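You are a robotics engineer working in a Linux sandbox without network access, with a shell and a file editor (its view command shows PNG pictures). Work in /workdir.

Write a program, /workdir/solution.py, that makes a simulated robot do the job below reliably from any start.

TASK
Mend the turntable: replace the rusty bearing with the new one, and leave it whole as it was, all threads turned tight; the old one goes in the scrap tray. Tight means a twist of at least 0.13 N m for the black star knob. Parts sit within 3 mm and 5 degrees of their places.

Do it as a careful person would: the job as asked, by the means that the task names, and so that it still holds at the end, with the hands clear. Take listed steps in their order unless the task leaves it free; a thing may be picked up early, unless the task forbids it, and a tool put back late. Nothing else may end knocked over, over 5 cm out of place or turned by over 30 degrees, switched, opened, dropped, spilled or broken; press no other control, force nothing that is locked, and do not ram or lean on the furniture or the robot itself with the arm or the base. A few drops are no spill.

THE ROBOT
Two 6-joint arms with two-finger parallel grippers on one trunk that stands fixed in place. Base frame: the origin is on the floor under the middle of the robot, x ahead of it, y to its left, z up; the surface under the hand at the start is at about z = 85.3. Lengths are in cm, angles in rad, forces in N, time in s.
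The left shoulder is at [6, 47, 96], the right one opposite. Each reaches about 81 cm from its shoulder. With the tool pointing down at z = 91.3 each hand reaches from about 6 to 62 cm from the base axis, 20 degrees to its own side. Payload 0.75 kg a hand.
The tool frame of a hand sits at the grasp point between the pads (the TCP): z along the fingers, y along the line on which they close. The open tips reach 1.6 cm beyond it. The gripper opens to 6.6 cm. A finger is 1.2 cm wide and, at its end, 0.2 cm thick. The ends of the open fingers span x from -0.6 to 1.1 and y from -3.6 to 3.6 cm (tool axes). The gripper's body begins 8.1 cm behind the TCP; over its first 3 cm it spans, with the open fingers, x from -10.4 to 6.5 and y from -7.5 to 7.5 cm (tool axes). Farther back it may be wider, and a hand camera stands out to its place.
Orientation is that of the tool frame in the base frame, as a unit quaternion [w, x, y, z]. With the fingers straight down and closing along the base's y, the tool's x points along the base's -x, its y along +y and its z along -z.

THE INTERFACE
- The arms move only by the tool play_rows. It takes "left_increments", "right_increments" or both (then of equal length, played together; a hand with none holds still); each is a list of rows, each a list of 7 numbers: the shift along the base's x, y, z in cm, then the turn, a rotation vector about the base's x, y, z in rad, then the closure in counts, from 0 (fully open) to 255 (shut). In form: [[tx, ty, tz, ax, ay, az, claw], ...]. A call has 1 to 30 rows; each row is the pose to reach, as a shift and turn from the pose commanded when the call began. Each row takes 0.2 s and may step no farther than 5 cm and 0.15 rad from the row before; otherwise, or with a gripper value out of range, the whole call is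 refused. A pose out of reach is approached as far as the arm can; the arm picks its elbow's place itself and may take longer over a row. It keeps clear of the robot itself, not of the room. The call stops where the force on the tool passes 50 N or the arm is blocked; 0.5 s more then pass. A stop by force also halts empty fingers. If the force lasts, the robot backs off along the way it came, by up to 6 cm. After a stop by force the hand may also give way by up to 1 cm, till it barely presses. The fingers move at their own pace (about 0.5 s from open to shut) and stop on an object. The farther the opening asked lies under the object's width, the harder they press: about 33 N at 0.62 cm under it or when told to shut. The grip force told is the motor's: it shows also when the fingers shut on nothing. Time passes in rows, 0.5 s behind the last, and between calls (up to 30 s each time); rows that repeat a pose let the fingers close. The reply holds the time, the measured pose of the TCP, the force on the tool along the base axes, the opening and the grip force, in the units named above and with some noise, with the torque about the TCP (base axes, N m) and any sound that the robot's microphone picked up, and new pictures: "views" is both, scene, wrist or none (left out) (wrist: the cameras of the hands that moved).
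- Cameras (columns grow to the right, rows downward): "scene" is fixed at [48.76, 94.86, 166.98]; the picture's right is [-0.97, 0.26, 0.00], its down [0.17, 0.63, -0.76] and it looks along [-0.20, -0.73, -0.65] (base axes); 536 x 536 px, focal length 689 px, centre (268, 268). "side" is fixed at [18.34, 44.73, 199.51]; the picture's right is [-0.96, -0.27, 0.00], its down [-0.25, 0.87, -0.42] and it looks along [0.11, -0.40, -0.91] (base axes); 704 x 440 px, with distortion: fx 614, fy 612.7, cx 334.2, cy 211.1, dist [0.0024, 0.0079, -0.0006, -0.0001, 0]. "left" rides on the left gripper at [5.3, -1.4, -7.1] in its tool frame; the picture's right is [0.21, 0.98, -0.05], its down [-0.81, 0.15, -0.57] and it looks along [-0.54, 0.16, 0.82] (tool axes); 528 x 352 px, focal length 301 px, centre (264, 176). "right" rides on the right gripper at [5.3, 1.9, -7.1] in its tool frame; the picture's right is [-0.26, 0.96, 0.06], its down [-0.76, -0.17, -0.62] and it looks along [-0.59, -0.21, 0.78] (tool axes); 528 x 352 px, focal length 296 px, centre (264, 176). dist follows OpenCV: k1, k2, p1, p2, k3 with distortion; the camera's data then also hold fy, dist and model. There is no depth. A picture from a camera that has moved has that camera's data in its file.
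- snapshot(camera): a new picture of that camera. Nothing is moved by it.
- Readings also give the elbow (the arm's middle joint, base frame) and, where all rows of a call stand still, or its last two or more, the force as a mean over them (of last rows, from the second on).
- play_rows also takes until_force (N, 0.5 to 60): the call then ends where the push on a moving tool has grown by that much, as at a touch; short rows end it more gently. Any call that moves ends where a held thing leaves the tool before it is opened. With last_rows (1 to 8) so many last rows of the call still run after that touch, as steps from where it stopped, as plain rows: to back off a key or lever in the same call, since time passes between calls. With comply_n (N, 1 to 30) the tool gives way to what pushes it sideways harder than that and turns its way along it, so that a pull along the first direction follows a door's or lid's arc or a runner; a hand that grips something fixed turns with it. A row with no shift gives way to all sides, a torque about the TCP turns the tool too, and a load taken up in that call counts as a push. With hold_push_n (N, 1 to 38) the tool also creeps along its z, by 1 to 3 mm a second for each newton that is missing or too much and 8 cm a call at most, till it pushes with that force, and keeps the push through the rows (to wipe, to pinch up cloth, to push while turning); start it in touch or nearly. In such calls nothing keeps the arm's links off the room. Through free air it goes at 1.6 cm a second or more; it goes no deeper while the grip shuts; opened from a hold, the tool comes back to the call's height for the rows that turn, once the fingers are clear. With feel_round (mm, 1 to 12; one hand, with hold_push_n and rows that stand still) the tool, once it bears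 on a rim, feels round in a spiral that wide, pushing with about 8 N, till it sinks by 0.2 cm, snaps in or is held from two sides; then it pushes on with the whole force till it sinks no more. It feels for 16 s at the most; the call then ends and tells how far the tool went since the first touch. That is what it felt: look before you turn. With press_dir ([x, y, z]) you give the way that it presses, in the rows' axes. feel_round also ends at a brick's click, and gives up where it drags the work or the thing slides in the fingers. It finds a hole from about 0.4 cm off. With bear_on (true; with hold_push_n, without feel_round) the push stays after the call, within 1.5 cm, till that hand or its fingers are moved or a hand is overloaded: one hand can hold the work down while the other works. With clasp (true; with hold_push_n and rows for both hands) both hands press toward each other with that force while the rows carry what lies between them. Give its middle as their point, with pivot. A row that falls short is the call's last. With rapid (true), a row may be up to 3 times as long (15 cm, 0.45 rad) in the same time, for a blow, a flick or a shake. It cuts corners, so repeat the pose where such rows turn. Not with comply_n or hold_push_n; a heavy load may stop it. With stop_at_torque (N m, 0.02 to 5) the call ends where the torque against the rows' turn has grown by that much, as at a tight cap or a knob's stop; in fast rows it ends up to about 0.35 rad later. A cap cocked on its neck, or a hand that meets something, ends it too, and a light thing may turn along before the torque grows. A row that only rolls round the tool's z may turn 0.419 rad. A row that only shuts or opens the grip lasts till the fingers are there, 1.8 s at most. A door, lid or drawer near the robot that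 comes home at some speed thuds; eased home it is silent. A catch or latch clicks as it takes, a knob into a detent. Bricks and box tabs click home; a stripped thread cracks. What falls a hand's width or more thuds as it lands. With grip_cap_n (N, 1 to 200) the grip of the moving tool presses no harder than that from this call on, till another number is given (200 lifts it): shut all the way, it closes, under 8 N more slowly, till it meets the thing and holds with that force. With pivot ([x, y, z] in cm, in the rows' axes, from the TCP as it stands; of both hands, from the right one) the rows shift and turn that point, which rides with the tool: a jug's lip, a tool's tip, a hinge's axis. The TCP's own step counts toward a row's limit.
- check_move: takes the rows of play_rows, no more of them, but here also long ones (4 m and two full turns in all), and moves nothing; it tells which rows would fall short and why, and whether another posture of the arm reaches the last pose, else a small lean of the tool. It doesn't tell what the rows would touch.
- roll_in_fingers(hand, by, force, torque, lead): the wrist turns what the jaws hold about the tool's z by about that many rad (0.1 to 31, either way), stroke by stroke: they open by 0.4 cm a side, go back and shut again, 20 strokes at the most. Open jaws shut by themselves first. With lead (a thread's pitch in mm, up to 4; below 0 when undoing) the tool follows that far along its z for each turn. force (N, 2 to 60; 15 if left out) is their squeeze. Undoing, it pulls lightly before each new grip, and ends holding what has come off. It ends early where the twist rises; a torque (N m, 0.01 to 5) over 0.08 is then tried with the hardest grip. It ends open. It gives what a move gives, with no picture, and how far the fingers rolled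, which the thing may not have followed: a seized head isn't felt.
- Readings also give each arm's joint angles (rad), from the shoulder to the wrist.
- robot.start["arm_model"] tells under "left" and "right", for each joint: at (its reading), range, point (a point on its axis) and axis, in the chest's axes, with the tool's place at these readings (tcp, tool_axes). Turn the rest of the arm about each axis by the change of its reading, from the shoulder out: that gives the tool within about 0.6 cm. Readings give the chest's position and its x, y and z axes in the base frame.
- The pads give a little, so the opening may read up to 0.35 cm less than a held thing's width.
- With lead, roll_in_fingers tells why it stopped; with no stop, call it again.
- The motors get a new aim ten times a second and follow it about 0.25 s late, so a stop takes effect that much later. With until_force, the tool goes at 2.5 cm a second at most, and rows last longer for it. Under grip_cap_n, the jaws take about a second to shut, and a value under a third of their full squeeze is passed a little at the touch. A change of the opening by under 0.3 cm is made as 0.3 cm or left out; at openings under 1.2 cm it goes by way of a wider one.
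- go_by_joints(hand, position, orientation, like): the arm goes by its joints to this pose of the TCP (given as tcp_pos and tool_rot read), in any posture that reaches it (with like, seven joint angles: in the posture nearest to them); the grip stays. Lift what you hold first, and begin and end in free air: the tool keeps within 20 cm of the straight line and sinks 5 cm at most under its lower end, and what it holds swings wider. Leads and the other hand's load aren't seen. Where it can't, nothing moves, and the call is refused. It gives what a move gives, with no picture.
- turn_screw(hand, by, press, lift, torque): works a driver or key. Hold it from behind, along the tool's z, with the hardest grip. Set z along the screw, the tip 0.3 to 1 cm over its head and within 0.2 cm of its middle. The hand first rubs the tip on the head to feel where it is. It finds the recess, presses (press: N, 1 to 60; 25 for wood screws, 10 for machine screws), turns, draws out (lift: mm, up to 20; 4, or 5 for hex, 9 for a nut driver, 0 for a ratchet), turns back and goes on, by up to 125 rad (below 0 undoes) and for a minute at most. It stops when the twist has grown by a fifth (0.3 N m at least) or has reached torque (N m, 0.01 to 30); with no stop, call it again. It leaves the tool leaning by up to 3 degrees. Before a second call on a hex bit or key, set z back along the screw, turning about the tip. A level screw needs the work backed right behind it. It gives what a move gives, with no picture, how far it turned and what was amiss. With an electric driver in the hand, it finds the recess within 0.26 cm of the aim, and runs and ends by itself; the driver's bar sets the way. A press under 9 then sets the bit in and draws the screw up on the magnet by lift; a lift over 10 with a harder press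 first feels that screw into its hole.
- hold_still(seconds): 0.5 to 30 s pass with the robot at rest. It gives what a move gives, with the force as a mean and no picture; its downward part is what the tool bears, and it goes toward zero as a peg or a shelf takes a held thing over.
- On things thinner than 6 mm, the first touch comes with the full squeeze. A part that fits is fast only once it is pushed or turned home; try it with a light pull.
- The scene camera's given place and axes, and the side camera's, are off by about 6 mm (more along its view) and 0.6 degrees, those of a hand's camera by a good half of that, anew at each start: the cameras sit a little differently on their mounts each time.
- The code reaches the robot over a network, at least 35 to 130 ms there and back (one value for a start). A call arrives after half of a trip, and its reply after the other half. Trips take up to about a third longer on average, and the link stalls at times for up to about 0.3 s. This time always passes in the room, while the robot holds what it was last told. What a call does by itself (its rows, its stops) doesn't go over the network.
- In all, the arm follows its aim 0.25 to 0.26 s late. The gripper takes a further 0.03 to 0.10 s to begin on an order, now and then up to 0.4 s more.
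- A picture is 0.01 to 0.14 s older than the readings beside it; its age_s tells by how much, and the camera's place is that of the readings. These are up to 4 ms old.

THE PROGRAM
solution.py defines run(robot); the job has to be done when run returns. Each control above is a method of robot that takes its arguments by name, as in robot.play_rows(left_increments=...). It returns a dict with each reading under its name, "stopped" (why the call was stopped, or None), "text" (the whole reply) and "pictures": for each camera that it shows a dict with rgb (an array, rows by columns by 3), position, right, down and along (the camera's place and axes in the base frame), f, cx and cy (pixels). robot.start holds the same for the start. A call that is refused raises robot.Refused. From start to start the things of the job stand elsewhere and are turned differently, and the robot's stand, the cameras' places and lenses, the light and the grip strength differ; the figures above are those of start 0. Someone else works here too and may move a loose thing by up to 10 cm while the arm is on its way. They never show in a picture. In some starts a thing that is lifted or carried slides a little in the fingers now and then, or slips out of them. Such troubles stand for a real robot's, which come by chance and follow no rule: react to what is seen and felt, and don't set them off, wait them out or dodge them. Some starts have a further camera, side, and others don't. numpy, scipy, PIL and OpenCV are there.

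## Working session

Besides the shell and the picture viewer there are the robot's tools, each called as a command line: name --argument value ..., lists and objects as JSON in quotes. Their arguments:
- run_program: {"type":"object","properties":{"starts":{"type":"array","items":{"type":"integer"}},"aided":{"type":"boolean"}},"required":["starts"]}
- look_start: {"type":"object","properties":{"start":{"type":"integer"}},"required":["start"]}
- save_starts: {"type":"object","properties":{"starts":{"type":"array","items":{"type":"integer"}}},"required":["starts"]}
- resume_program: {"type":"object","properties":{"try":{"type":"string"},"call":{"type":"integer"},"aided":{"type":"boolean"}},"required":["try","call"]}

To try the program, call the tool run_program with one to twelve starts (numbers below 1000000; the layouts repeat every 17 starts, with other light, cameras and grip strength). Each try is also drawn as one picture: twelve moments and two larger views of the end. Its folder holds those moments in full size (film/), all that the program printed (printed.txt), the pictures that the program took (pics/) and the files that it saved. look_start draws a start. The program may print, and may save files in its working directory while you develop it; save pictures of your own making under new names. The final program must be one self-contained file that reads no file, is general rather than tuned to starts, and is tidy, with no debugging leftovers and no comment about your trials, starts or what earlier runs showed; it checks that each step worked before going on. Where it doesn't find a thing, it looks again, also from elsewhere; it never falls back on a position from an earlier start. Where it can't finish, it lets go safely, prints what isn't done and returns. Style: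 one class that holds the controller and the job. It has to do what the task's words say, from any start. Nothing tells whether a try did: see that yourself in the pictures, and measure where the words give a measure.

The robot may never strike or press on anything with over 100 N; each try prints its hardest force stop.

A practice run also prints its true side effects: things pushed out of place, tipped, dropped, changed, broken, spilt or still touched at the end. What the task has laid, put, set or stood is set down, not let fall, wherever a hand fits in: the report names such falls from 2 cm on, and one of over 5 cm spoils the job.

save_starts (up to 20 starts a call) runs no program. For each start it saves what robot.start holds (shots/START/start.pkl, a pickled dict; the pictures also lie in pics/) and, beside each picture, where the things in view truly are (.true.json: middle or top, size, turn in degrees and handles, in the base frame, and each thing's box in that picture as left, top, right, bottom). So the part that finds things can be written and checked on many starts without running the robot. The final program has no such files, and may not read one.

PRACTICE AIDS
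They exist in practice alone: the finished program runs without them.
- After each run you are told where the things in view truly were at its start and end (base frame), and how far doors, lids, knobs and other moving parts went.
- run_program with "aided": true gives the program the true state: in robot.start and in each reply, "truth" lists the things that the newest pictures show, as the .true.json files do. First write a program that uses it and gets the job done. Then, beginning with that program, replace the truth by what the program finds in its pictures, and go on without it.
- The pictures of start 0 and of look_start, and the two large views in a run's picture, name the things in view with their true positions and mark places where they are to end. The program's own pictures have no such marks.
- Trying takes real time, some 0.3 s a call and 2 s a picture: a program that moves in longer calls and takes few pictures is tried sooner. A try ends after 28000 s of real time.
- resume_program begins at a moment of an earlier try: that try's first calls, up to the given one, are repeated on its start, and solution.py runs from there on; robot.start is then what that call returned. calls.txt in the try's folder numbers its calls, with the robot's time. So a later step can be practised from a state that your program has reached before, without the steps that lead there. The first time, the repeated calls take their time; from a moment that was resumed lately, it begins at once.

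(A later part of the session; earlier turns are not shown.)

```bash
cd /workdir && cat src/e_class.py src/g_move.py
```

```text
class TurntableRepair:
    """The controller for both arms, what it knows of the bench, and the job."""

    def __init__(self, robot):
        self.robot = robot
        self.random = np.random.default_rng(0)
        self.state, self.covariance = np.ones(1), np.full((1, 1), 0.06 ** 2)
        self.frames, self.arms = {}, {}
        self.known = list(STACK)        # the parts whose places are known
        self.tray = None
        self.free = np.zeros(GRID.shape[:2], bool)      # cells that were seen to be bare bench
        self.taken = self.free.copy()                   # cells that a touch has shown not to be
        self.add_frame("bench", None, pose(UP * BENCH_HEIGHT), [0, 0, 1.0, 0, 0, 0])
        for hand in HANDS:
            self.add_arm(hand, robot.start)
        self.read(robot.start)
        for arm in self.arms.values():
            arm.aim = arm.angles + joint_lag(arm, arm.angles)[0]
        for camera, picture in robot.start["pictures"].items():
            if camera in HANDS:
                mount = inv(self.where(camera)) @ camera_pose(picture)
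                self.add_frame(camera + " camera", camera, mount, [0.32] * 3 + [0.005] * 3)
            else:
                self.add_frame(camera + " camera", None, camera_pose(picture),
                               [0.7] * 3 + [0.01] * 3)
        self.fixed_cameras = [name for name in robot.start["pictures"] if name not in HANDS]
        for name in SHAPES:
            self.add_frame(name, "bench", pose(), [0] * 6)
        for name in STACK:
            self.put_frame(name, "base", pose(SHAPES[name].seat * UP), [0.01, 0.01, 0, 0, 0, 0])
        self.doubt("knob", [0.02, 0.02, 0.2, 0, 0, 0.1])

    def add_arm(self, hand, start):
        model = start["arm_model"][hand]
        axes = Rotation.from_matrix(np.transpose(start["chest axes"])).as_matrix()
        chest = pose(start["chest position"], axes)
        tool_axes = Rotation.from_matrix(np.transpose(model["tool_axes"])).as_matrix()
        self.arms[hand] = Record(
            home=np.array(model["at"])[JOINTS], limits=np.array(model["range"])[JOINTS],
            points=carry(chest, model["point"])[JOINTS],
            axes=unit(np.array(model["axis"])[JOINTS] @ axes.T),
            tool=chest @ pose(model["tcp"], tool_axes), claw=0, load=0.0, corrected=0,
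            errors=self.add_unknowns([0.02, 0.012, 0.012, 0.045, 0.025, 0.035]))
        self.add_frame(hand + " root", None, pose(), [0.3, 0.3, 0.15, 0, 0, 0])
        self.add_frame(hand, hand + " root", pose(), [0] * 6)

    # ------------------------------------------------------------ the filter

    @property
    def scale(self):
        return self.state[0]

    def add_unknowns(self, deviations):
        slots = np.arange(len(deviations)) + len(self.state)
        self.state = np.pad(self.state, (0, len(slots)))
        self.covariance = np.pad(self.covariance, (0, len(slots)))
        self.covariance[slots, slots] = np.square(deviations)
        return slots

    def add_frame(self, name, parent, local, deviations):
        self.frames[name] = Record(parent=parent, local=local, slots=self.add_unknowns(deviations))

    def put_frame(self, name, parent, local, deviations):
        """Give a frame a new parent and pose, and forget what was measured of it."""
        frame = self.frames[name]
        frame.parent, frame.local = parent, local
        self.state[frame.slots] = 0
        self.covariance[frame.slots] = self.covariance[:, frame.slots] = 0
        self.doubt(name, deviations)

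    def hand_frame_to(self, name, parent, deviations):
        """Let a frame ride on another one from now on, from where it is."""
        local = inv(self.where(parent)) @ self.where(name)
        if parent == "base":
            local[:3, 3] /= self.scale
        self.put_frame(name, parent, local, deviations)

    def doubt(self, name, deviations):
        slots = self.frames[name].slots
        self.covariance[slots, slots] += np.square(deviations)

    def locate(self, name):
        """A frame's pose in the base frame, and its twist per unit of each unknown."""
        frame = self.frames[name]
        parent, twists = (self.locate(frame.parent) if frame.parent
                          else (pose(), np.zeros((6, len(self.state)))))
        if name in HANDS:
            arm = self.arms[name]
            tool, twists[:, arm.errors] = forward(arm, arm.angles + self.state[arm.errors])
            parent = parent @ tool
        axes, change = parent[:3, :3], self.state[frame.slots]
        offset = frame.local[:3, 3]
        if frame.parent == "base":
            twists[:3, 0] += axes @ offset
            offset = offset * self.scale
        result = parent @ pose(offset + change[:3], turn(change[3:]) @ frame.local[:3, :3])
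        twists[:3, frame.slots[:3]] = axes
        twists[:, frame.slots[3:]] = np.vstack([np.cross(result[:3, 3], axes.T).T, axes])
        return result, twists

    def where(self, name):
        return self.locate(name)[0]

    def place(self, name):
        return self.where(name)[:3, 3]

    def tip(self, hand):
        return carry(self.where(hand), TIP)

    def on_axis(self, z):
        """The point of the spindle's axis at a height of the drawing."""
        return carry(self.body("base"), z * UP)

    def height_of(self, name):
        """The height of a part's foot in the turntable's drawing."""
        return carry(inv(self.body("base")), self.place(name))[2]

    def off_axis(self, point):
        return norm((point - self.place("base"))[..., :2], axis=-1)

    def arm_gap(self, hand, points):
        """How far from the spindle, seen from above, an arm passes that reaches to the points."""
        shoulder = self.arms[hand].points[1]
        ways = (points - shoulder) * [1, 1, 0]
        shares = np.clip(ways @ (self.place("base") - shoulder) / (ways ** 2).sum(-1), 0, 1)
        return self.off_axis(shoulder + ways * shares[..., None])

    def radius_of(self, name):
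        return self.scale * max(solid[2] for solid in SHAPES[name].solids)

    def bearer(self, name):
        """What bears a part: the bench, the base or a hand."""
        return self.frames[name].parent

    def riding_on(self, parent):
        return [name for name in self.known if self.bearer(name) == parent]

    def on_spindle(self, name):
        return self.off_axis(self.place(name)) < 1.5 and self.height_of(name) < THREAD_START

    # ------------------------------------------------------------ seeing

    def robot_hulls(self, camera):
        """The convex pieces of the robot that may stand in a camera's way."""
        hulls = []
        for hand, arm in self.arms.items():
            tool, pieces = self.where(hand), hand_hulls(arm.width)
            hulls += [carry(tool, piece) for piece in (pieces[:2] if hand == camera else pieces)]
            if hand != camera:
                block = box_corners(*[(-3.5, 3.5)] * 3)
                hulls += [np.vstack([block + arm.elbow, block + end])
                          for end in (arm.points[1], carry(tool, WRIST))]
        return hulls

    def body(self, name):
        """The map from a part's drawing to the base frame."""
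        return self.where(name) @ np.diag([self.scale] * 3 + [1])

    def behind_parts(self, view, points, names, owners=""):
        """Which points the parts hide; a point may lie a little inside parts other than its own."""
        eye, hidden = view.pose[:3, 3], np.zeros(len(points), bool)
        for name in names:
            inward = inv(self.body(name))
            starts = points + 0.4 * unit(eye - points) * np.reshape(owners != name, (-1, 1))
            hidden |= behind_shape(name, carry(inward, starts), carry(inward, eye))
        return hidden

    def edges_of(self, view, name):
        """Edge points, tangents and line flags of a part or of a hand's fingers."""
        if name in HANDS:
            frame, points, tangents = self.where(name), [], []
            for mirror in ([1, 1, 1], [1, -1, 1]):
                for start, end, count in FINGER_EDGES:
                    line = np.linspace(start, end, count + 2) + [0, self.arms[name].width / 2, 0]
                    points.append((line * mirror)[1:-1])
                    tangents.append(np.diff(line * mirror, axis=0)[1:])
            points, tangents = np.vstack(points), np.vstack(tangents)
            lines = np.zeros(len(points), bool)
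        else:
            frame = self.body(name)
            points, tangents, lines = shape_edges(name, carry(inv(frame), view.pose[:3, 3]))
        return carry(frame, points), tangents @ frame[:3, :3].T, lines

    def outline(self, view, names, alone=False):
        """The edges of the named things that a view should show; alone: as if nothing hid them."""
        edges = [self.edges_of(view, name) for name in names]
        owners = np.repeat(np.arange(len(names)), [len(lines) for _, _, lines in edges])
        points, tangents, lines = (np.concatenate(column) for column in zip(*edges))
        pixels = project(view, points)
        seen = in_picture(view, pixels) | alone
        if names[0] not in HANDS:
            seen &= ~self.behind_parts(view, points, names if alone else self.known,
                                       np.array(names)[owners])
            for hull in [] if alone else self.robot_hulls(view.camera):
                seen &= ~behind_hull(hull, points, view.pose[:3, 3], 0.15)
        along = unit(project(view, points + 0.01 * tangents) - pixels)
        return Record(points=points[seen], pixels=pixels[seen], lines=lines[seen],
                      normals=along[seen, ::-1] * [-1, 1], owners=owners[seen])

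    def pixel_motion(self, view, names, outline):
        """How each outline point moves in the picture per unit of each unknown."""
        points = outline.points
        slope = np.stack([project(view, points + step) - outline.pixels
                          for step in 1e-3 * np.eye(3)], -1) / 1e-3
        per_twist = np.concatenate([slope, np.cross(points[:, None], slope)], -1)
        camera_twists = self.locate(view.camera + " camera")[1]
        motion = np.zeros((len(points), 2, len(self.state)))
        for index, name in enumerate(names):
            own = outline.owners == index
            frame, twists = self.locate(name)
            motion[own] = per_twist[own] @ (twists - camera_twists)
            if name not in HANDS:
                growth = (points[own] - frame[:3, 3]) / self.scale
                motion[own, :, 0] += (slope[own] * growth[:, None]).sum(-1)
        return motion

    def fit(self, view, names, least=0.45):
        """Update the filter with the named things' edges if enough of them are found.

        Returns the share of edges found: 0 if too few were, None if the things are out of view.
        """
        values, vectors = np.linalg.eigh(self.covariance)
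        root = (vectors * np.sqrt(np.abs(values)))[:, values > 1e-12]
        prior, change, share = self.state, np.zeros(root.shape[1]), None
        for reach in (None, 5, 3, 2, 2):
            view.pose = self.where(view.camera + " camera")
            outline = self.outline(view, names)
            if len(outline.points) < 12:
                share = None
                break
            spread = self.pixel_motion(view, names, outline) @ root
            if reach is None:
                change = align_roughly(view, outline, spread, self.random)
            else:
                slope = (spread * outline.normals[..., None]).sum(1)
                offsets, strengths = find_edges(view, outline, reach)
                offsets = offsets + (slope @ change)[:, None]
                for softness in reach / np.array([1.5, 2, 2.5, 3]):
                    misses = offsets - (slope @ change)[:, None]
                    nearest = np.arange(len(misses)), np.abs(misses).argmin(1)
                    weights = 0.5 * np.minimum(strengths[nearest] / 12, 1)
                    weights /= (1 + (misses[nearest] / softness) ** 2) ** 2
                    information = np.eye(len(change)) + slope.T @ (slope * weights[:, None])
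                    change = np.linalg.solve(information, slope.T @ (weights * offsets[nearest]))
                distance = norm(outline.points - view.pose[:3, 3], axis=1)
                close = np.abs(misses[nearest]) < 0.7 + 0.02 * view.focal[0] / distance
                share = np.mean(close & (strengths[nearest] > 3))
            self.state = prior + root @ change
        if share is not None and share >= least:
            self.covariance = root @ np.linalg.solve(information, root.T)
        else:
            self.state, share = prior, share and 0
        view.pose = self.where(view.camera + " camera")
        return share

    def look(self, camera):
        """A new picture, with the camera where the filter has it."""
        view = make_view(camera, self.robot.snapshot(camera=camera)["pictures"][camera])
        if camera in HANDS:
            arm, mount = self.arms[camera], self.frames[camera + " camera"].local
            arm.angles = inverse(arm, view.pose @ inv(mount), arm.angles)
        view.pose = self.where(camera + " camera")
        return view

    # ------------------------------------------------------------ moving

    def read(self, reply):
        for hand, arm in self.arms.items():
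            rotation = Rotation.from_quat(np.roll(reply[hand + "_tool_rot"], -1)).as_matrix()
            angles = np.array(reply[hand + "_joint angles"], float)[JOINTS]
            by_joints = forward(arm, angles)[0][:3, :3]
            rotation = turn(turn_vector(by_joints @ rotation.T) / 2) @ rotation
            arm.angles = inverse(arm, pose(reply[hand + "_tcp_pos"], rotation), angles)
            arm.width, arm.elbow = reply[hand + "_width"], np.array(reply[hand + "_elbow"])
            arm.twist = np.dot(reply[hand + "_moment"], rotation[:, 2]) / rotation[2, 2]

    def play(self, hand, aims, **options):
        """Send the joints through these aims, a row each. Returns why it stopped, if it did."""
        arm = self.arms[hand]
        aims = within_row_limits(arm, aims)
        for first in range(0, len(aims), 30):
            batch, before = aims[first:first + 30], arm.angles
            origin = forward(arm, arm.aim)[0]
            rows = [difference(forward(arm, aim)[0], origin).tolist() + [arm.claw] for aim in batch]
            try:
                reply = self.robot.play_rows(**{hand + "_increments": rows}, **options)
            except self.robot.Refused as refusal:
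                raise Trouble("a move was refused: %s" % refusal) from refusal
            self.read(reply)
            arm.aim = batch[-1]
            drift = 0.0001 + 0.001 * min(norm(arm.angles - before), 1)
            self.covariance[arm.errors, arm.errors] += (drift * np.array([.4, .4, .4, 1, 1, 1])) ** 2
            self.put_frame(hand, hand + " root", pose(), [0.03] * 3 + [0.0015] * 3)
            if reply["stopped"] or "out of reach" in reply["text"]:
                for each in self.arms.values() if reply["stopped"] else [arm]:
                    each.aim, each.corrected = each.angles + joint_lag(each, each.angles)[0], 0
                return reply["stopped"] or "the %s hand fell short of a pose" % hand
        return None

    def joints_for(self, hand, target, near):
        """The joint readings at which the tool truly has the target pose."""
        arm = self.arms[hand]
        errors = self.state[arm.errors]
        return inverse(arm, inv(self.where(hand + " root")) @ target, near + errors) - errors

    def move(self, hand, *targets, step=2.5, swing=0.09, touching=False, **options):
        """Go through the poses in straight lines, leading each joint by its sag and friction.

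        In free air, what the joints are then still off by corrects the estimate of their aim.
        """
        arm = self.arms[hand]
        origin, angles, aims = self.where(hand), arm.angles, []
        sag, friction = joint_lag(arm, angles)
        lead = np.clip((arm.aim - angles - sag) / friction, -1, 1)
        low = np.minimum(np.maximum(arm.limits[:, 0], LEAST_BEND), angles - 0.02)
        for target in targets:
            way, corner = difference(target, origin), angles
            count = int(max(norm(way[:3]) / step, norm(way[3:]) / swing)) + 1
            for share in np.arange(1, count + 1) / count:
                previous = angles
                angles = self.joints_for(hand, between(origin, target, share), angles)
                if (angles < low).any() or (angles > arm.limits[:, 1]).any():
                    raise Trouble("a pose is out of the %s hand's reach" % hand)
                sag, friction = joint_lag(arm, angles)
                lead = np.clip(lead + (angles - previous) / 0.001, -1, 1)
                aims.append(angles + sag + friction * lead)
            origin = target
        stopped = self.play(hand, aims + aims[-1:], **options)
        for name in self.riding_on(hand):
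            if "left the tool" in (stopped or "") or arm.width < 0.6 * SHAPES[name].width:
                self.known.remove(name)
                raise Trouble("the %s has slipped out of the fingers" % name)
        if stopped and not touching:
            raise Trouble(stopped)
        if not touching:
            stuck = np.clip(arm.aim - arm.angles - sag, -friction, friction)
            sliding = np.abs(angles - corner) > 0.005
            aim = (arm.aim + arm.angles + sag + np.where(sliding, friction * lead, stuck)) / 2
            correction = (forward(arm, aim)[0] - forward(arm, arm.aim)[0])[:3, 3]
            if norm(arm.corrected + correction) < MOST_CORRECTION:
                arm.aim, arm.corrected = aim, arm.corrected + correction
        return stopped

    def settle(self, hand, target, tolerance):
        """Come down along the same short run-up until the finger ends stop near enough."""
        run_up = 0.8 * UP + 0.3 * level(self.bearing_from(hand, target[:3, 3]) + np.pi / 2)
        held_up = 0
        for attempt in range(9):
            self.move(hand, shifted(target, run_up), target, step=0.6)
            miss = carry(target, TIP) - self.tip(hand)
            held_up = held_up + 1 if miss[2] < -0.6 else 0
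            if held_up == 3:
                raise Trouble("something is in the way of the fingers")
            if norm(miss * [1, 1, 0.35]) < tolerance * (1 + attempt / 4):
                break

    def arm_line(self, hand, tool):
        """Points along an arm up to its gripper's body, seen from above."""
        return np.linspace(self.arms[hand].points[1], carry(tool, WRIST / 2), 8)[:, :2]

    def travel(self, hand, target, make_way=True):
        """Go up, across and down to a pose: high near the turntable and low away from it."""
        origin, other, stations = self.where(hand), OTHER[hand], []
        for share in np.linspace(0, 1, int(norm(difference(target, origin)[:2]) / 5.5) + 2):
            station = between(origin, target, share)
            tip = carry(station, TIP)
            height = np.interp(self.arm_gap(hand, tip), [12, 20], [HIGH_WAY, LOW_WAY])
            station = shifted(station, UP * max((self.on_axis(height) - tip)[2], 0))
            excess = max(self.stretch(hand, station) - REACH - 1, 0)
            stations.append(shifted(station, -excess * level(self.bearing_from(hand, tip))))
        swept = np.vstack([self.arm_line(hand, station) for station in stations[1:]])
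        if make_way and cdist(swept, self.arm_line(other, self.where(other))).min() < 20:
            self.rest(other)
        self.move(hand, *stations, target, step=3.0, swing=0.12)

    def hover(self, hand, point, back, height, lean, aside=0.0):
        """Bring a hand to where its camera looks at a point from some way back and above."""
        bearing = self.bearing_from(hand, point) + aside
        back = min(back, self.distance_from(hand, point) - 22)
        tip = point - back * level(bearing) + height * UP
        target = tool_pose(tip, bearing, self.lean_for(hand, tip, bearing, lean))
        way = difference(target, self.where(hand))
        if norm(way[:3]) > 2 or norm(way[3:]) > 0.1:
            self.travel(hand, target)

    def rest(self, hand):
        """Take a hand out of the other one's way."""
        shoulder = self.arms[hand].points[1]
        bearing = -0.3 * np.sign(shoulder[1])
        tip = shoulder * [1, 1, 0] + 34 * level(bearing) + self.place("bench") + 22 * UP
        self.travel(hand, tool_pose(tip, bearing, 0.25), make_way=False)

    def set_fingers(self, hand, width):
        arm = self.arms[hand]
        arm.claw = int(np.clip(255 * (1 - width / OPEN_WIDTH), 0, 255))
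        if width:
            sag, friction = joint_lag(arm, arm.angles)
            self.play(hand, [arm.angles + sag + np.clip(arm.aim - arm.angles - sag, -friction, friction)])
        else:
            self.play(hand, [arm.aim])

    def distance_from(self, hand, points):
        return norm((points - self.arms[hand].points[1])[..., :2], axis=-1)

    def hand_for(self, place, hand):
        """The given hand if it reaches a place on the bench, or else the nearer one."""
        if self.distance_from(hand, place) < FARTHEST + 2:
            return hand
        return min(HANDS, key=lambda each: self.distance_from(each, place))

    def bearing_from(self, hand, point):
        return heading(point - self.arms[hand].points[1])

    def bearing_of(self, hand):
        """The bearing toward which a hand leans."""
        return wrapped(heading(self.where(hand)[:3, 1]) - np.pi / 2)

    def stretch(self, hand, target):
        return norm(carry(target, WRIST) - self.arms[hand].points[1])

    def lean_for(self, hand, tip, bearing, least):
        """The least lean with which the finger ends reach a point."""
        for lean in np.arange(least, 0.95, 0.02):
            if self.stretch(hand, tool_pose(tip, bearing, lean)) < REACH:
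                return lean
        raise Trouble("a place is out of the %s hand's reach" % hand)
```

```bash
cd /workdir && cat src/h_search.py src/i_watch.py src/k_hold.py
```

```text
    # ------------------------------------------------------------ searching the bench

    def clear_pixels(self, view):
        """Where a view's rays reach the bench steeply, past the robot and the known parts."""
        if view.clear is None:
            rows, columns = view.rgb.shape[:2]
            pixels = np.stack(np.meshgrid(np.arange(1.5, columns, 4), np.arange(1.5, rows, 4)), -1)
            flat = (pixels.reshape(-1, 2) - view.centre) / view.focal
            rays, eye = unit(np.c_[flat, np.ones(len(flat))]) @ view.pose[:3, :3].T, view.pose[:3, 3]
            points = eye + rays * (self.place("bench") - eye)[2] / np.minimum(rays[:, 2:], -0.1)
            hidden = (rays[:, 2] > -0.35) | self.behind_parts(view, points, self.known)
            for hull in self.robot_hulls(view.camera):
                hidden |= behind_hull(hull, points, eye, 0.2)
            clear = (~hidden).reshape(pixels.shape[:2]).astype(np.float32)
            view.clear = cv2.resize(clear, (columns, rows))
        return view.clear

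    def likely_places(self, names, views):
        """The two places on the bench where a part, or a stack of parts, fits the views best."""
        scores, weights = np.zeros(GRID.shape[:2]), np.full(GRID.shape[:2], 0.5)
        side = int(5 / CELL)
        for view in views:
            clear, coloured = self.clear_pixels(view), colour_mask(view, SHAPES[names[0]].colour)
            in_view = on_bench(view, clear * coloured, self.place("bench")[2])
            blur = 3.0 if view.camera in HANDS or len(names) > 1 else 1.0
            for row, column in np.ndindex(len(GRID) // side, len(GRID[0]) // side):
                tile = np.s_[row * side:(row + 1) * side, column * side:(column + 1) * side]
                if not in_view[max(row - 1, 0) * side:(row + 2) * side,
                               max(column - 1, 0) * side:(column + 2) * side].any():
                    continue
                cells = GRID[tile].reshape(-1, 1, 3)
                self.frames[names[0]].local[:2, 3] = cells.mean((0, 1))[:2]
                outline = self.outline(view, names, alone=True)
                some = np.s_[::len(outline.points) // 80 + 1]
                pixels = project(view, outline.points[some] + cells - cells.mean(0))
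                seen = sample(clear, pixels)
                match = (edge_match(view, pixels, outline.normals[some], blur) * seen).mean(1)
                own = pixels[:, outline.owners[some] == 0]
                tint = sample(coloured, 0.8 * own + 0.2 * own.mean(1, keepdims=True)).mean(1)
                scores[tile] += (match * np.minimum(tint / 0.35, 1)).reshape(side, side)
                weights[tile] += seen.mean(1).reshape(side, side)
        distance = np.minimum(*(self.distance_from(hand, GRID) for hand in HANDS))
        scores, places = scores / weights * (distance > 22) * (distance < FARTHEST + 2), []
        if self.tray is not None:
            scores[outside_tray(self.tray, GRID) < 1] /= 2
        for _ in range(2):
            best = np.unravel_index(scores.argmax(), scores.shape)
            if scores[best] > 0.08:
                places.append(GRID[best])
            scores[norm(GRID - GRID[best], axis=2) < 3] = 0
        return places

    def red_map(self, views):
        """What the views show at the height of the tray's walls: 1 red, -1 not red, 0 unseen."""
        height = self.place("bench")[2] + 0.7 * TRAY.height
        red, seen = 0, 0
        for view in views:
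            clear = self.clear_pixels(view) * (3 if view.camera in HANDS else 1)
            red = red + on_bench(view, clear * colour_mask(view, "red"), height)
            seen = seen + on_bench(view, clear, height)
        return (2 * red - seen) / np.maximum(seen, 1)

    def spot_tray(self, views):
        """Lay the tray's rectangle on what the views show red. Returns how well it fits (0..1)."""
        evidence, patch, best = self.red_map(views), GRID[:81, :81] - GRID[40, 40], 0.0
        for angle in np.radians(np.arange(0, 180, 4)):
            outside = outside_tray(pose(rotation=turn(UP * angle)), patch)
            inside, border = outside < 0, np.abs(outside - 1.25) < 0.75
            score = cv2.filter2D(evidence, -1, inside / inside.sum() - border / border.sum()) / 2
            if score.max() > best:
                cell = np.unravel_index(score.argmax(), score.shape)
                best, tray = score.max(), pose(GRID[cell], turn(UP * angle))
        if best > 0.3:
            self.tray = tray
        return best

    def map_bare_bench(self, view):
        """Note the plain stretches that a view shows joined to what is known to be bench."""
        height = self.place("bench")[2]
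        tones = on_bench(view, cv2.GaussianBlur(view.tones, (0, 0), 0.8), height)
        tones = cv2.medianBlur(tones, 5)
        slopes = [cv2.Sobel(tones, -1, *order) / 8 for order in ((1, 0), (0, 1))]
        edges = norm(np.dstack([slope - cv2.blur(slope, (7, 7)) for slope in slopes]), axis=2)
        usable = self.clear_pixels(view) * (1 - colour_mask(view, "dark"))
        plain = (edges < 1.8) & (on_bench(view, usable, height) > 0.99)
        _, patches = cv2.connectedComponents((room_in(plain) > 1.2).astype(np.uint8))
        votes = np.bincount(patches[self.free | (self.off_axis(GRID) < 12)], minlength=2)
        bare = np.isin(patches, np.flatnonzero(votes[1:] > 60) + 1).astype(np.uint8)
        self.free |= plain & (cv2.dilate(bare, np.ones((11, 11))) > 0)

    def free_spot(self, name, takers):
        """A place with room for a part and the fingers, which all the takers reach well."""
        radius = self.radius_of(name)
        room = np.minimum(room_in(self.free & ~self.taken) + 0.7, outside_tray(self.tray, GRID))
        for other in set(self.riding_on("bench")) - {name}:
            distance = norm((GRID - self.place(other))[..., :2], axis=2)
            room = np.minimum(room, distance - max(self.radius_of(other), 3.7))
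        overhang = self.place("base")[0] - self.radius_of("base") - (GRID[..., 0] - radius)
        cost = (5 * np.maximum(max(radius + 1.5, 5.2) - room, 0) + 0.1 * self.off_axis(GRID)
                + np.maximum(overhang, 0))
        for taker in takers:
            distance, gap = self.distance_from(taker, GRID), self.arm_gap(taker, GRID)
            farthest = REACH - 1 - WRIST[2] * np.sin(SHAPES[name].lean)
            cost += 0.3 * np.maximum(np.abs(distance - 48) - 6, 0) + np.maximum(18 - gap, 0)
            cost[(distance > min(farthest, FARTHEST)) | (gap < 10)] = np.inf
        cost[room < radius + 0.8] = np.inf
        if np.isinf(cost.min()):
            raise Trouble("there is no room for the " + name)
        return GRID[np.unravel_index(cost.argmin(), cost.shape)] + self.place("bench")

    # ------------------------------------------------------------ keeping track

    def stack_on(self, name):
        """A part and the round parts that it bears."""
        return [name] + [other for other in SHAPES if self.bearer(other) == name and other != "knob"]

    def find_knob_spin(self, view):
        frame, step = self.frames["knob"], pose(rotation=turn(UP * 2 * np.pi / STAR.lobes / 12))
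        trials = []
        for _ in range(12):
            frame.local = frame.local @ step
            outline = self.outline(view, ["knob"], alone=True)
            trials.append((edge_match(view, outline.pixels[None], outline.normals, 3.0).mean(),
                           frame.local))
        frame.local = max(trials, key=lambda trial: trial[0])[1]

    def follow(self, names, views):
        """Fit things where they should be or, if no view shows them there, farther off.

        Returns whether they were found, or None if they are out of view.
        """
        before = self.covariance
        for deviations in SHIFTS[self.bearer(names[0])]:
            self.covariance = before.copy()
            self.doubt(names[0], deviations)
            shares = [self.fit(view, names, 0.58) for view in views]
            if any(shares):
                return True
        self.covariance = before
        return False if 0 in shares else None

    def see_turntable(self, views, without=None):
        names = [name for name in self.stack_on("base") if name != without]
        if self.follow(names, views) is False:
            self.known.remove("base")
            raise Trouble("the turntable is not where it was")

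    def see(self, name, cameras):
        """Measure a part anew, and the turntable with it if that is where the part is."""
        views = [self.look(camera) for camera in cameras]
        if self.off_axis(self.place(name)) < 5:
            self.see_turntable(views, without=name)
        if not self.follow([name], views):
            if self.bearer(name) not in HANDS:
                self.known.remove(name)
            raise Trouble("the %s is not where it was" % name)

    def lookouts(self, hand, near):
        """Points along the bench for a hand to look at, nearest first."""
        shoulder = self.arms[hand].points[1] * [1, 1, 0] + self.place("bench")
        points = shoulder + [[36, side * np.sign(shoulder[1]), 0] for side in (10, -10, -30, -48)]
        return sorted(points, key=lambda point: norm(point - near))

    def confirm(self, hand, names, place, views):
        """Take a close look at a place where a part seems to be."""
        self.put_frame(names[0], "bench", pose(place), [1.2, 1.2, 0, 0, 0, 0.05])
        hand, found = self.hand_for(place, hand), False
        if place[0] < GRID[0, 0, 0]:
            return False
        self.known += names
        try:
            for view in views:
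                self.fit(view, names, 0.6)
            self.hover(hand, self.place(names[0]), *((17, 25, 0) if "base" in names else (5, 11, 0.1)))
            view = self.look(hand)
            if "knob" in names:
                self.fit(view, names, 0.3)
                self.find_knob_spin(view)
                self.doubt("knob", SHIFTS["bench"][1])
            found = self.fit(view, names, 0.55)
        finally:
            if not found:
                del self.known[-len(names):]
        return found

    def find_on_spindle(self, name):
        """Look for a part that got away at the spindle: on its seat, or stuck higher up."""
        self.watch_spindle()
        self.hover("left", self.place("base"), 7, 17, 0.3)
        views, seat = [self.look(hand) for hand in ("right", "left")], SHAPES[name].seat
        self.see_turntable(views, without=name)
        scores = {}
        for height in np.arange(seat, SPINDLE_END, 0.08):
            self.put_frame(name, "base", pose(height * UP), SHIFTS["base"][1])
            scores[height] = 0
            for view in views:
                outline = self.outline(view, [name], alone=True)
                scores[height] += edge_match(view, outline.pixels[None], outline.normals, 1.0).mean()
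        self.frames[name].local[2, 3] = max(scores, key=scores.get)
        if name == "knob":
            self.find_knob_spin(views[1])
        self.known.append(name)
        if not any([self.fit(view, [name], 0.6) for view in views]):
            self.known.remove(name)
        return name in self.known

    def find(self, name):
        """Search for a part: where it last was, then from other places along the bench."""
        names, last_place = self.stack_on(name), self.place(name) * [1, 1, 0]
        self.known = [other for other in self.known if other not in names]
        if name != "base" and self.off_axis(last_place) < 2 and self.find_on_spindle(name):
            return
        if self.confirm("left", names, last_place, []):
            return
        lookouts = [(hand, point) for hand in HANDS for point in self.lookouts(hand, self.tip(hand))]
        for hand, point in [("left", None)] + lookouts:
            if point is not None:
                self.hover(hand, point, 17, 25, 0)
            views = [self.look(camera) for camera in self.fixed_cameras + [hand]]
            if any(self.confirm(hand, names, place, views[:-1])
                   for place in self.likely_places(names, views)):
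                return
        raise Trouble("the %s is nowhere to be seen" % name)

    def tray_is_there(self):
        """Whether the cameras show next to nothing but red where the tray should be."""
        evidence = self.red_map([self.look(camera) for camera in self.fixed_cameras + ["right"]])
        return evidence[outside_tray(self.tray, GRID) < -1].clip(max=0).mean() > -0.15

    def find_tray(self):
        """Find the tray in the fixed cameras or from the right hand, and look at it closely."""
        for point in [None] + self.lookouts("right", self.place("base")):
            if point is not None:
                self.hover("right", point, 17, 25, 0)
            if self.spot_tray([self.look(camera) for camera in self.fixed_cameras + ["right"]]) > 0.3:
                self.hover("right", self.tray[:3, 3] + self.place("bench"), 7, 14, 0.1)
                view = self.look("right")
                if self.spot_tray([view]) > 0.55:
                    return self.map_bare_bench(view)
        raise Trouble("the scrap tray is nowhere to be seen")

    # ------------------------------------------------------------ handling parts

    def carry_pose(self, hand, name, place, bearing):
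        """The tool's pose that holds a part upright with its foot at a place."""
        tool, part = self.where(hand), self.where(name)
        rotation = turn(unit(np.cross(part[:3, 2], UP)) * tilt(part)) @ tool[:3, :3]
        rotation = turn(UP * (bearing + np.pi / 2 - heading(rotation[:, 1]))) @ rotation
        return pose(place - rotation @ (inv(tool) @ part)[:3, 3], rotation)

    def grip_pose(self, name, bearing, lean):
        return tool_pose(self.place(name) + UP * SHAPES[name].grip * self.scale, bearing, lean)

    def close_on(self, hand, name):
        """Shut the fingers and check that the part is between them."""
        arm, shape = self.arms[hand], SHAPES[name]
        self.set_fingers(hand, 0)
        if abs(arm.width + 0.15 - shape.width * self.scale) > 0.35:
            self.set_fingers(hand, OPEN_WIDTH)
            raise Trouble("the fingers did not get hold of the " + name)
        self.hand_frame_to(name, hand, [0.1, 0.1, 0.1, 0.01, 0.03, 0.01])
        arm.load = shape.weight * self.scale ** 3

    def release(self, hand, name, parent, place, width=OPEN_WIDTH):
        """Open the fingers on a part that now rests at a place of the bench or the base."""
        spin = turn(UP * heading(self.where(name)[:3, 0]))
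        self.put_frame(name, parent, pose(place, spin), 1.5 * SHIFTS[parent][0])
        self.arms[hand].load = 0.0
        self.set_fingers(hand, width)

    def rise(self, hand, height):
        self.move(hand, shifted(self.where(hand), height * UP), step=0.8)

    def press_base(self):
        self.move("right", shifted(self.where("right"), -0.3 * UP), touching=True)

    @contextmanager
    def base_held(self):
        """Press the right hand's fingers on the base meanwhile, so that it stays in place."""
        arm, origin = self.arms["right"], self.where("right")
        bearing = self.bearing_from("left", self.place("base")) + 1.95
        touch = tool_pose(self.on_axis(1.45) - 5.9 * self.scale * level(bearing), bearing, 0.8)
        clear = touch @ pose([0, 0, -7])
        self.set_fingers("right", 4.0)
        self.move("right", clear)
        try:
            self.move("right", shifted(touch, 0.8 * UP), step=1.2)
            self.move("right", shifted(touch, -0.5 * UP), step=0.4, touching=True)
            arm.load = -HOLD_DOWN
            self.press_base()
            if abs(self.tip("right") - carry(touch, TIP))[2] > 0.6:
                raise Trouble("the right hand did not come down on the base")
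            yield
        finally:
            arm.load = 0.0
            self.move("right", shifted(touch, 0.8 * UP), clear, step=0.8)
            self.move("right", origin)
            self.set_fingers("right", OPEN_WIDTH)

    def grasp_on_spindle(self, name):
        self.watch_spindle()
        bearing = self.bearing_from("left", self.place("base"))
        lean = self.lean_for("left", self.on_axis(HIGH_WAY), bearing, SHAPES[name].lean)
        self.travel("left", shifted(self.grip_pose(name, bearing, lean), 3 * UP))
        self.see(name, HANDS)
        self.settle("left", self.grip_pose(name, bearing, lean), 0.06)
        self.close_on("left", name)

    def check_hold(self, name):
        """See how a tight part lies in the fingers, and let go of it before they slide off."""
        self.follow([name], [self.look("left")])
        depth = (self.tip("left") - self.place(name))[2] / self.scale
        if abs(depth - SHAPES[name].grip) > 0.55 and self.height_of(name) < 10.5:
            self.move("left", self.where("left"), touching=True)
            self.release("left", name, "base", self.height_of(name) * UP)
            raise Trouble("the %s has slid in the fingers" % name)

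    def slide(self, name, goal, firmness=0.0):
        """Move the held part along the spindle, wringing it to and fro where it sticks.

        Short strides on the way up keep the pull from lifting the base. On the way down the
        part is home once it goes no farther under a push of firmness (N).
        """
        arm, weight = self.arms["left"], SHAPES[name].weight * self.scale ** 3
        bearing = self.bearing_from("left", self.place("base"))
        way, aside = (1, -0.2) if goal > SPINDLE_END else (-1, 0)
        wringing = [(0.25, aside + WRING), (0.75, aside - WRING), (1, aside)]
        effort, stride, stalls = 0.0, 0.5, 0
        for count in range(90):
            start, sticking = self.height_of(name), effort > 2.4
            length = min(stride, max(way * (goal - start), 0) + 0.4)
            targets = [self.carry_pose("left", name, self.on_axis(start + way * share * length),
                                       bearing + angle)
                       for share, angle in (wringing if sticking else [(1, 0)])]
            arm.load = weight + way * effort
            self.move("left", *targets, step=0.6, swing=0.12, touching=True)
            arm.load, height = weight, self.height_of(name)
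            gain = way * (height - start)
            stalls = stalls + 1 if gain < 0.06 else 0
            if height > goal if way > 0 else stalls and height < goal + 0.3 and effort >= firmness:
                return
            if stalls > 12:
                break
            most = (MOST_PULL + 0.5 * stalls) * self.scale ** 3 if way > 0 else MOST_PUSH
            effort = np.clip(effort + 5 * min(length - gain, 0.6), 0, most)
            if length - gain < 0.3 and effort < 2.4:
                stride = min(2 * stride, 1.8)
            else:
                stride = np.interp(way * effort, [4, 9], [0.7, 0.35])
            if sticking and effort > 5 and count % 3 == 0:
                self.check_hold(name)
        raise Trouble("the %s is stuck on the spindle" % name)

    def pick_up(self, hand, name, lean):
        """Take a part from the bench; if it is too far off, the other hand brings it nearer."""
        taker = self.hand_for(self.place(name), hand)
        if taker != hand:
            self.pick_up(taker, name, 0.3)
            self.park(taker, name, HANDS)
        bearing = self.bearing_from(hand, self.place(name))
        lean = self.lean_for(hand, self.place(name) + 3 * UP, bearing, lean)
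        self.hover(hand, self.place(name), 3, 8, min(lean, 0.4))
        self.see(name, [hand])
        if name == "knob":
            bearing = self.knob_bearing(bearing)
        self.move(hand, shifted(self.grip_pose(name, bearing, lean), 2.8 * UP))
        self.see(name, [hand])
        self.settle(hand, self.grip_pose(name, bearing, lean), 0.1)
        self.close_on(hand, name)
        self.rise(hand, 1.5)

    def laying_pose(self, hand, name, place, bearing):
        """As carry_pose, but with the part tipped onto its edge if the wrist needs that."""
        target = self.carry_pose(hand, name, place, bearing)
        least = self.lean_for(hand, carry(target, TIP), bearing, 0)
        excess = lean_of(target) - np.clip(lean_of(target), least, 0.6)
        edge = place + np.sign(excess) * self.radius_of(name) * level(bearing)
        return swung(target, edge, excess * level(bearing + np.pi / 2))

    def set_down(self, hand, name, spot, bearing, width=OPEN_WIDTH):
        """Lower the held part onto a spot till it is borne, and let go."""
        def clearance():
            part = self.where(name)
            return part[2, 3] - self.radius_of(name) * np.sin(tilt(part)) - spot[2]

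        self.follow([name], [self.look(hand)])
        self.move(hand, self.laying_pose(hand, name, spot + 0.7 * UP, bearing), step=0.8)
        if clearance() < 1.5:
            self.move(hand, self.laying_pose(hand, name, spot - 0.7 * UP, bearing), step=0.35,
                      touching=True)
        if abs(clearance()) > 0.45:
            self.taken |= norm((GRID - spot)[..., :2], axis=2) < self.radius_of(name) + 2
            raise Trouble("the %s did not come down on a level place" % name)
        place = np.r_[self.place(name)[:2], spot[2]] - self.place("bench")
        self.move(hand, self.where(hand), touching=True)
        self.release(hand, name, "bench", place, width)
        self.rise(hand, 3.5)

    def park(self, hand, name, takers):
        spot = self.free_spot(name, takers)
        bearing = self.bearing_from(hand, spot)
        self.travel(hand, self.laying_pose(hand, name, spot + 4 * UP, bearing))
        self.set_down(hand, name, spot, bearing)

    def hold_over_spindle(self, name, bearing):
        """Bring the held part's hole just over the spindle's end."""
        self.watch_spindle()
        self.travel("left", self.carry_pose("left", name, self.on_axis(SPINDLE_END + 1.5), bearing))
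        self.see(name, HANDS)
        for _ in range(4):
            over = self.on_axis(SPINDLE_END + 0.4)
            self.settle("left", self.carry_pose("left", name, over, bearing), 0.05)
            self.see(name, HANDS)
            if self.off_axis(self.place(name)) < 0.09 and tilt(self.where(name)) < 0.02:
                break

    def put_on_spindle(self, name):
        bearing = self.bearing_from("left", self.place("base"))
        self.hold_over_spindle(name, bearing)
        if not SHAPES[name].lean - 0.12 < lean_of(self.where("left")) < 0.72:
            raise Trouble("the %s has turned in the fingers" % name)
        inside = self.on_axis(SPINDLE_END - 0.9)
        self.move("left", self.carry_pose("left", name, inside, bearing), step=0.3, touching=True)
        if self.height_of(name) > SPINDLE_END - 0.4:
            raise Trouble("the %s did not go onto the spindle" % name)
```

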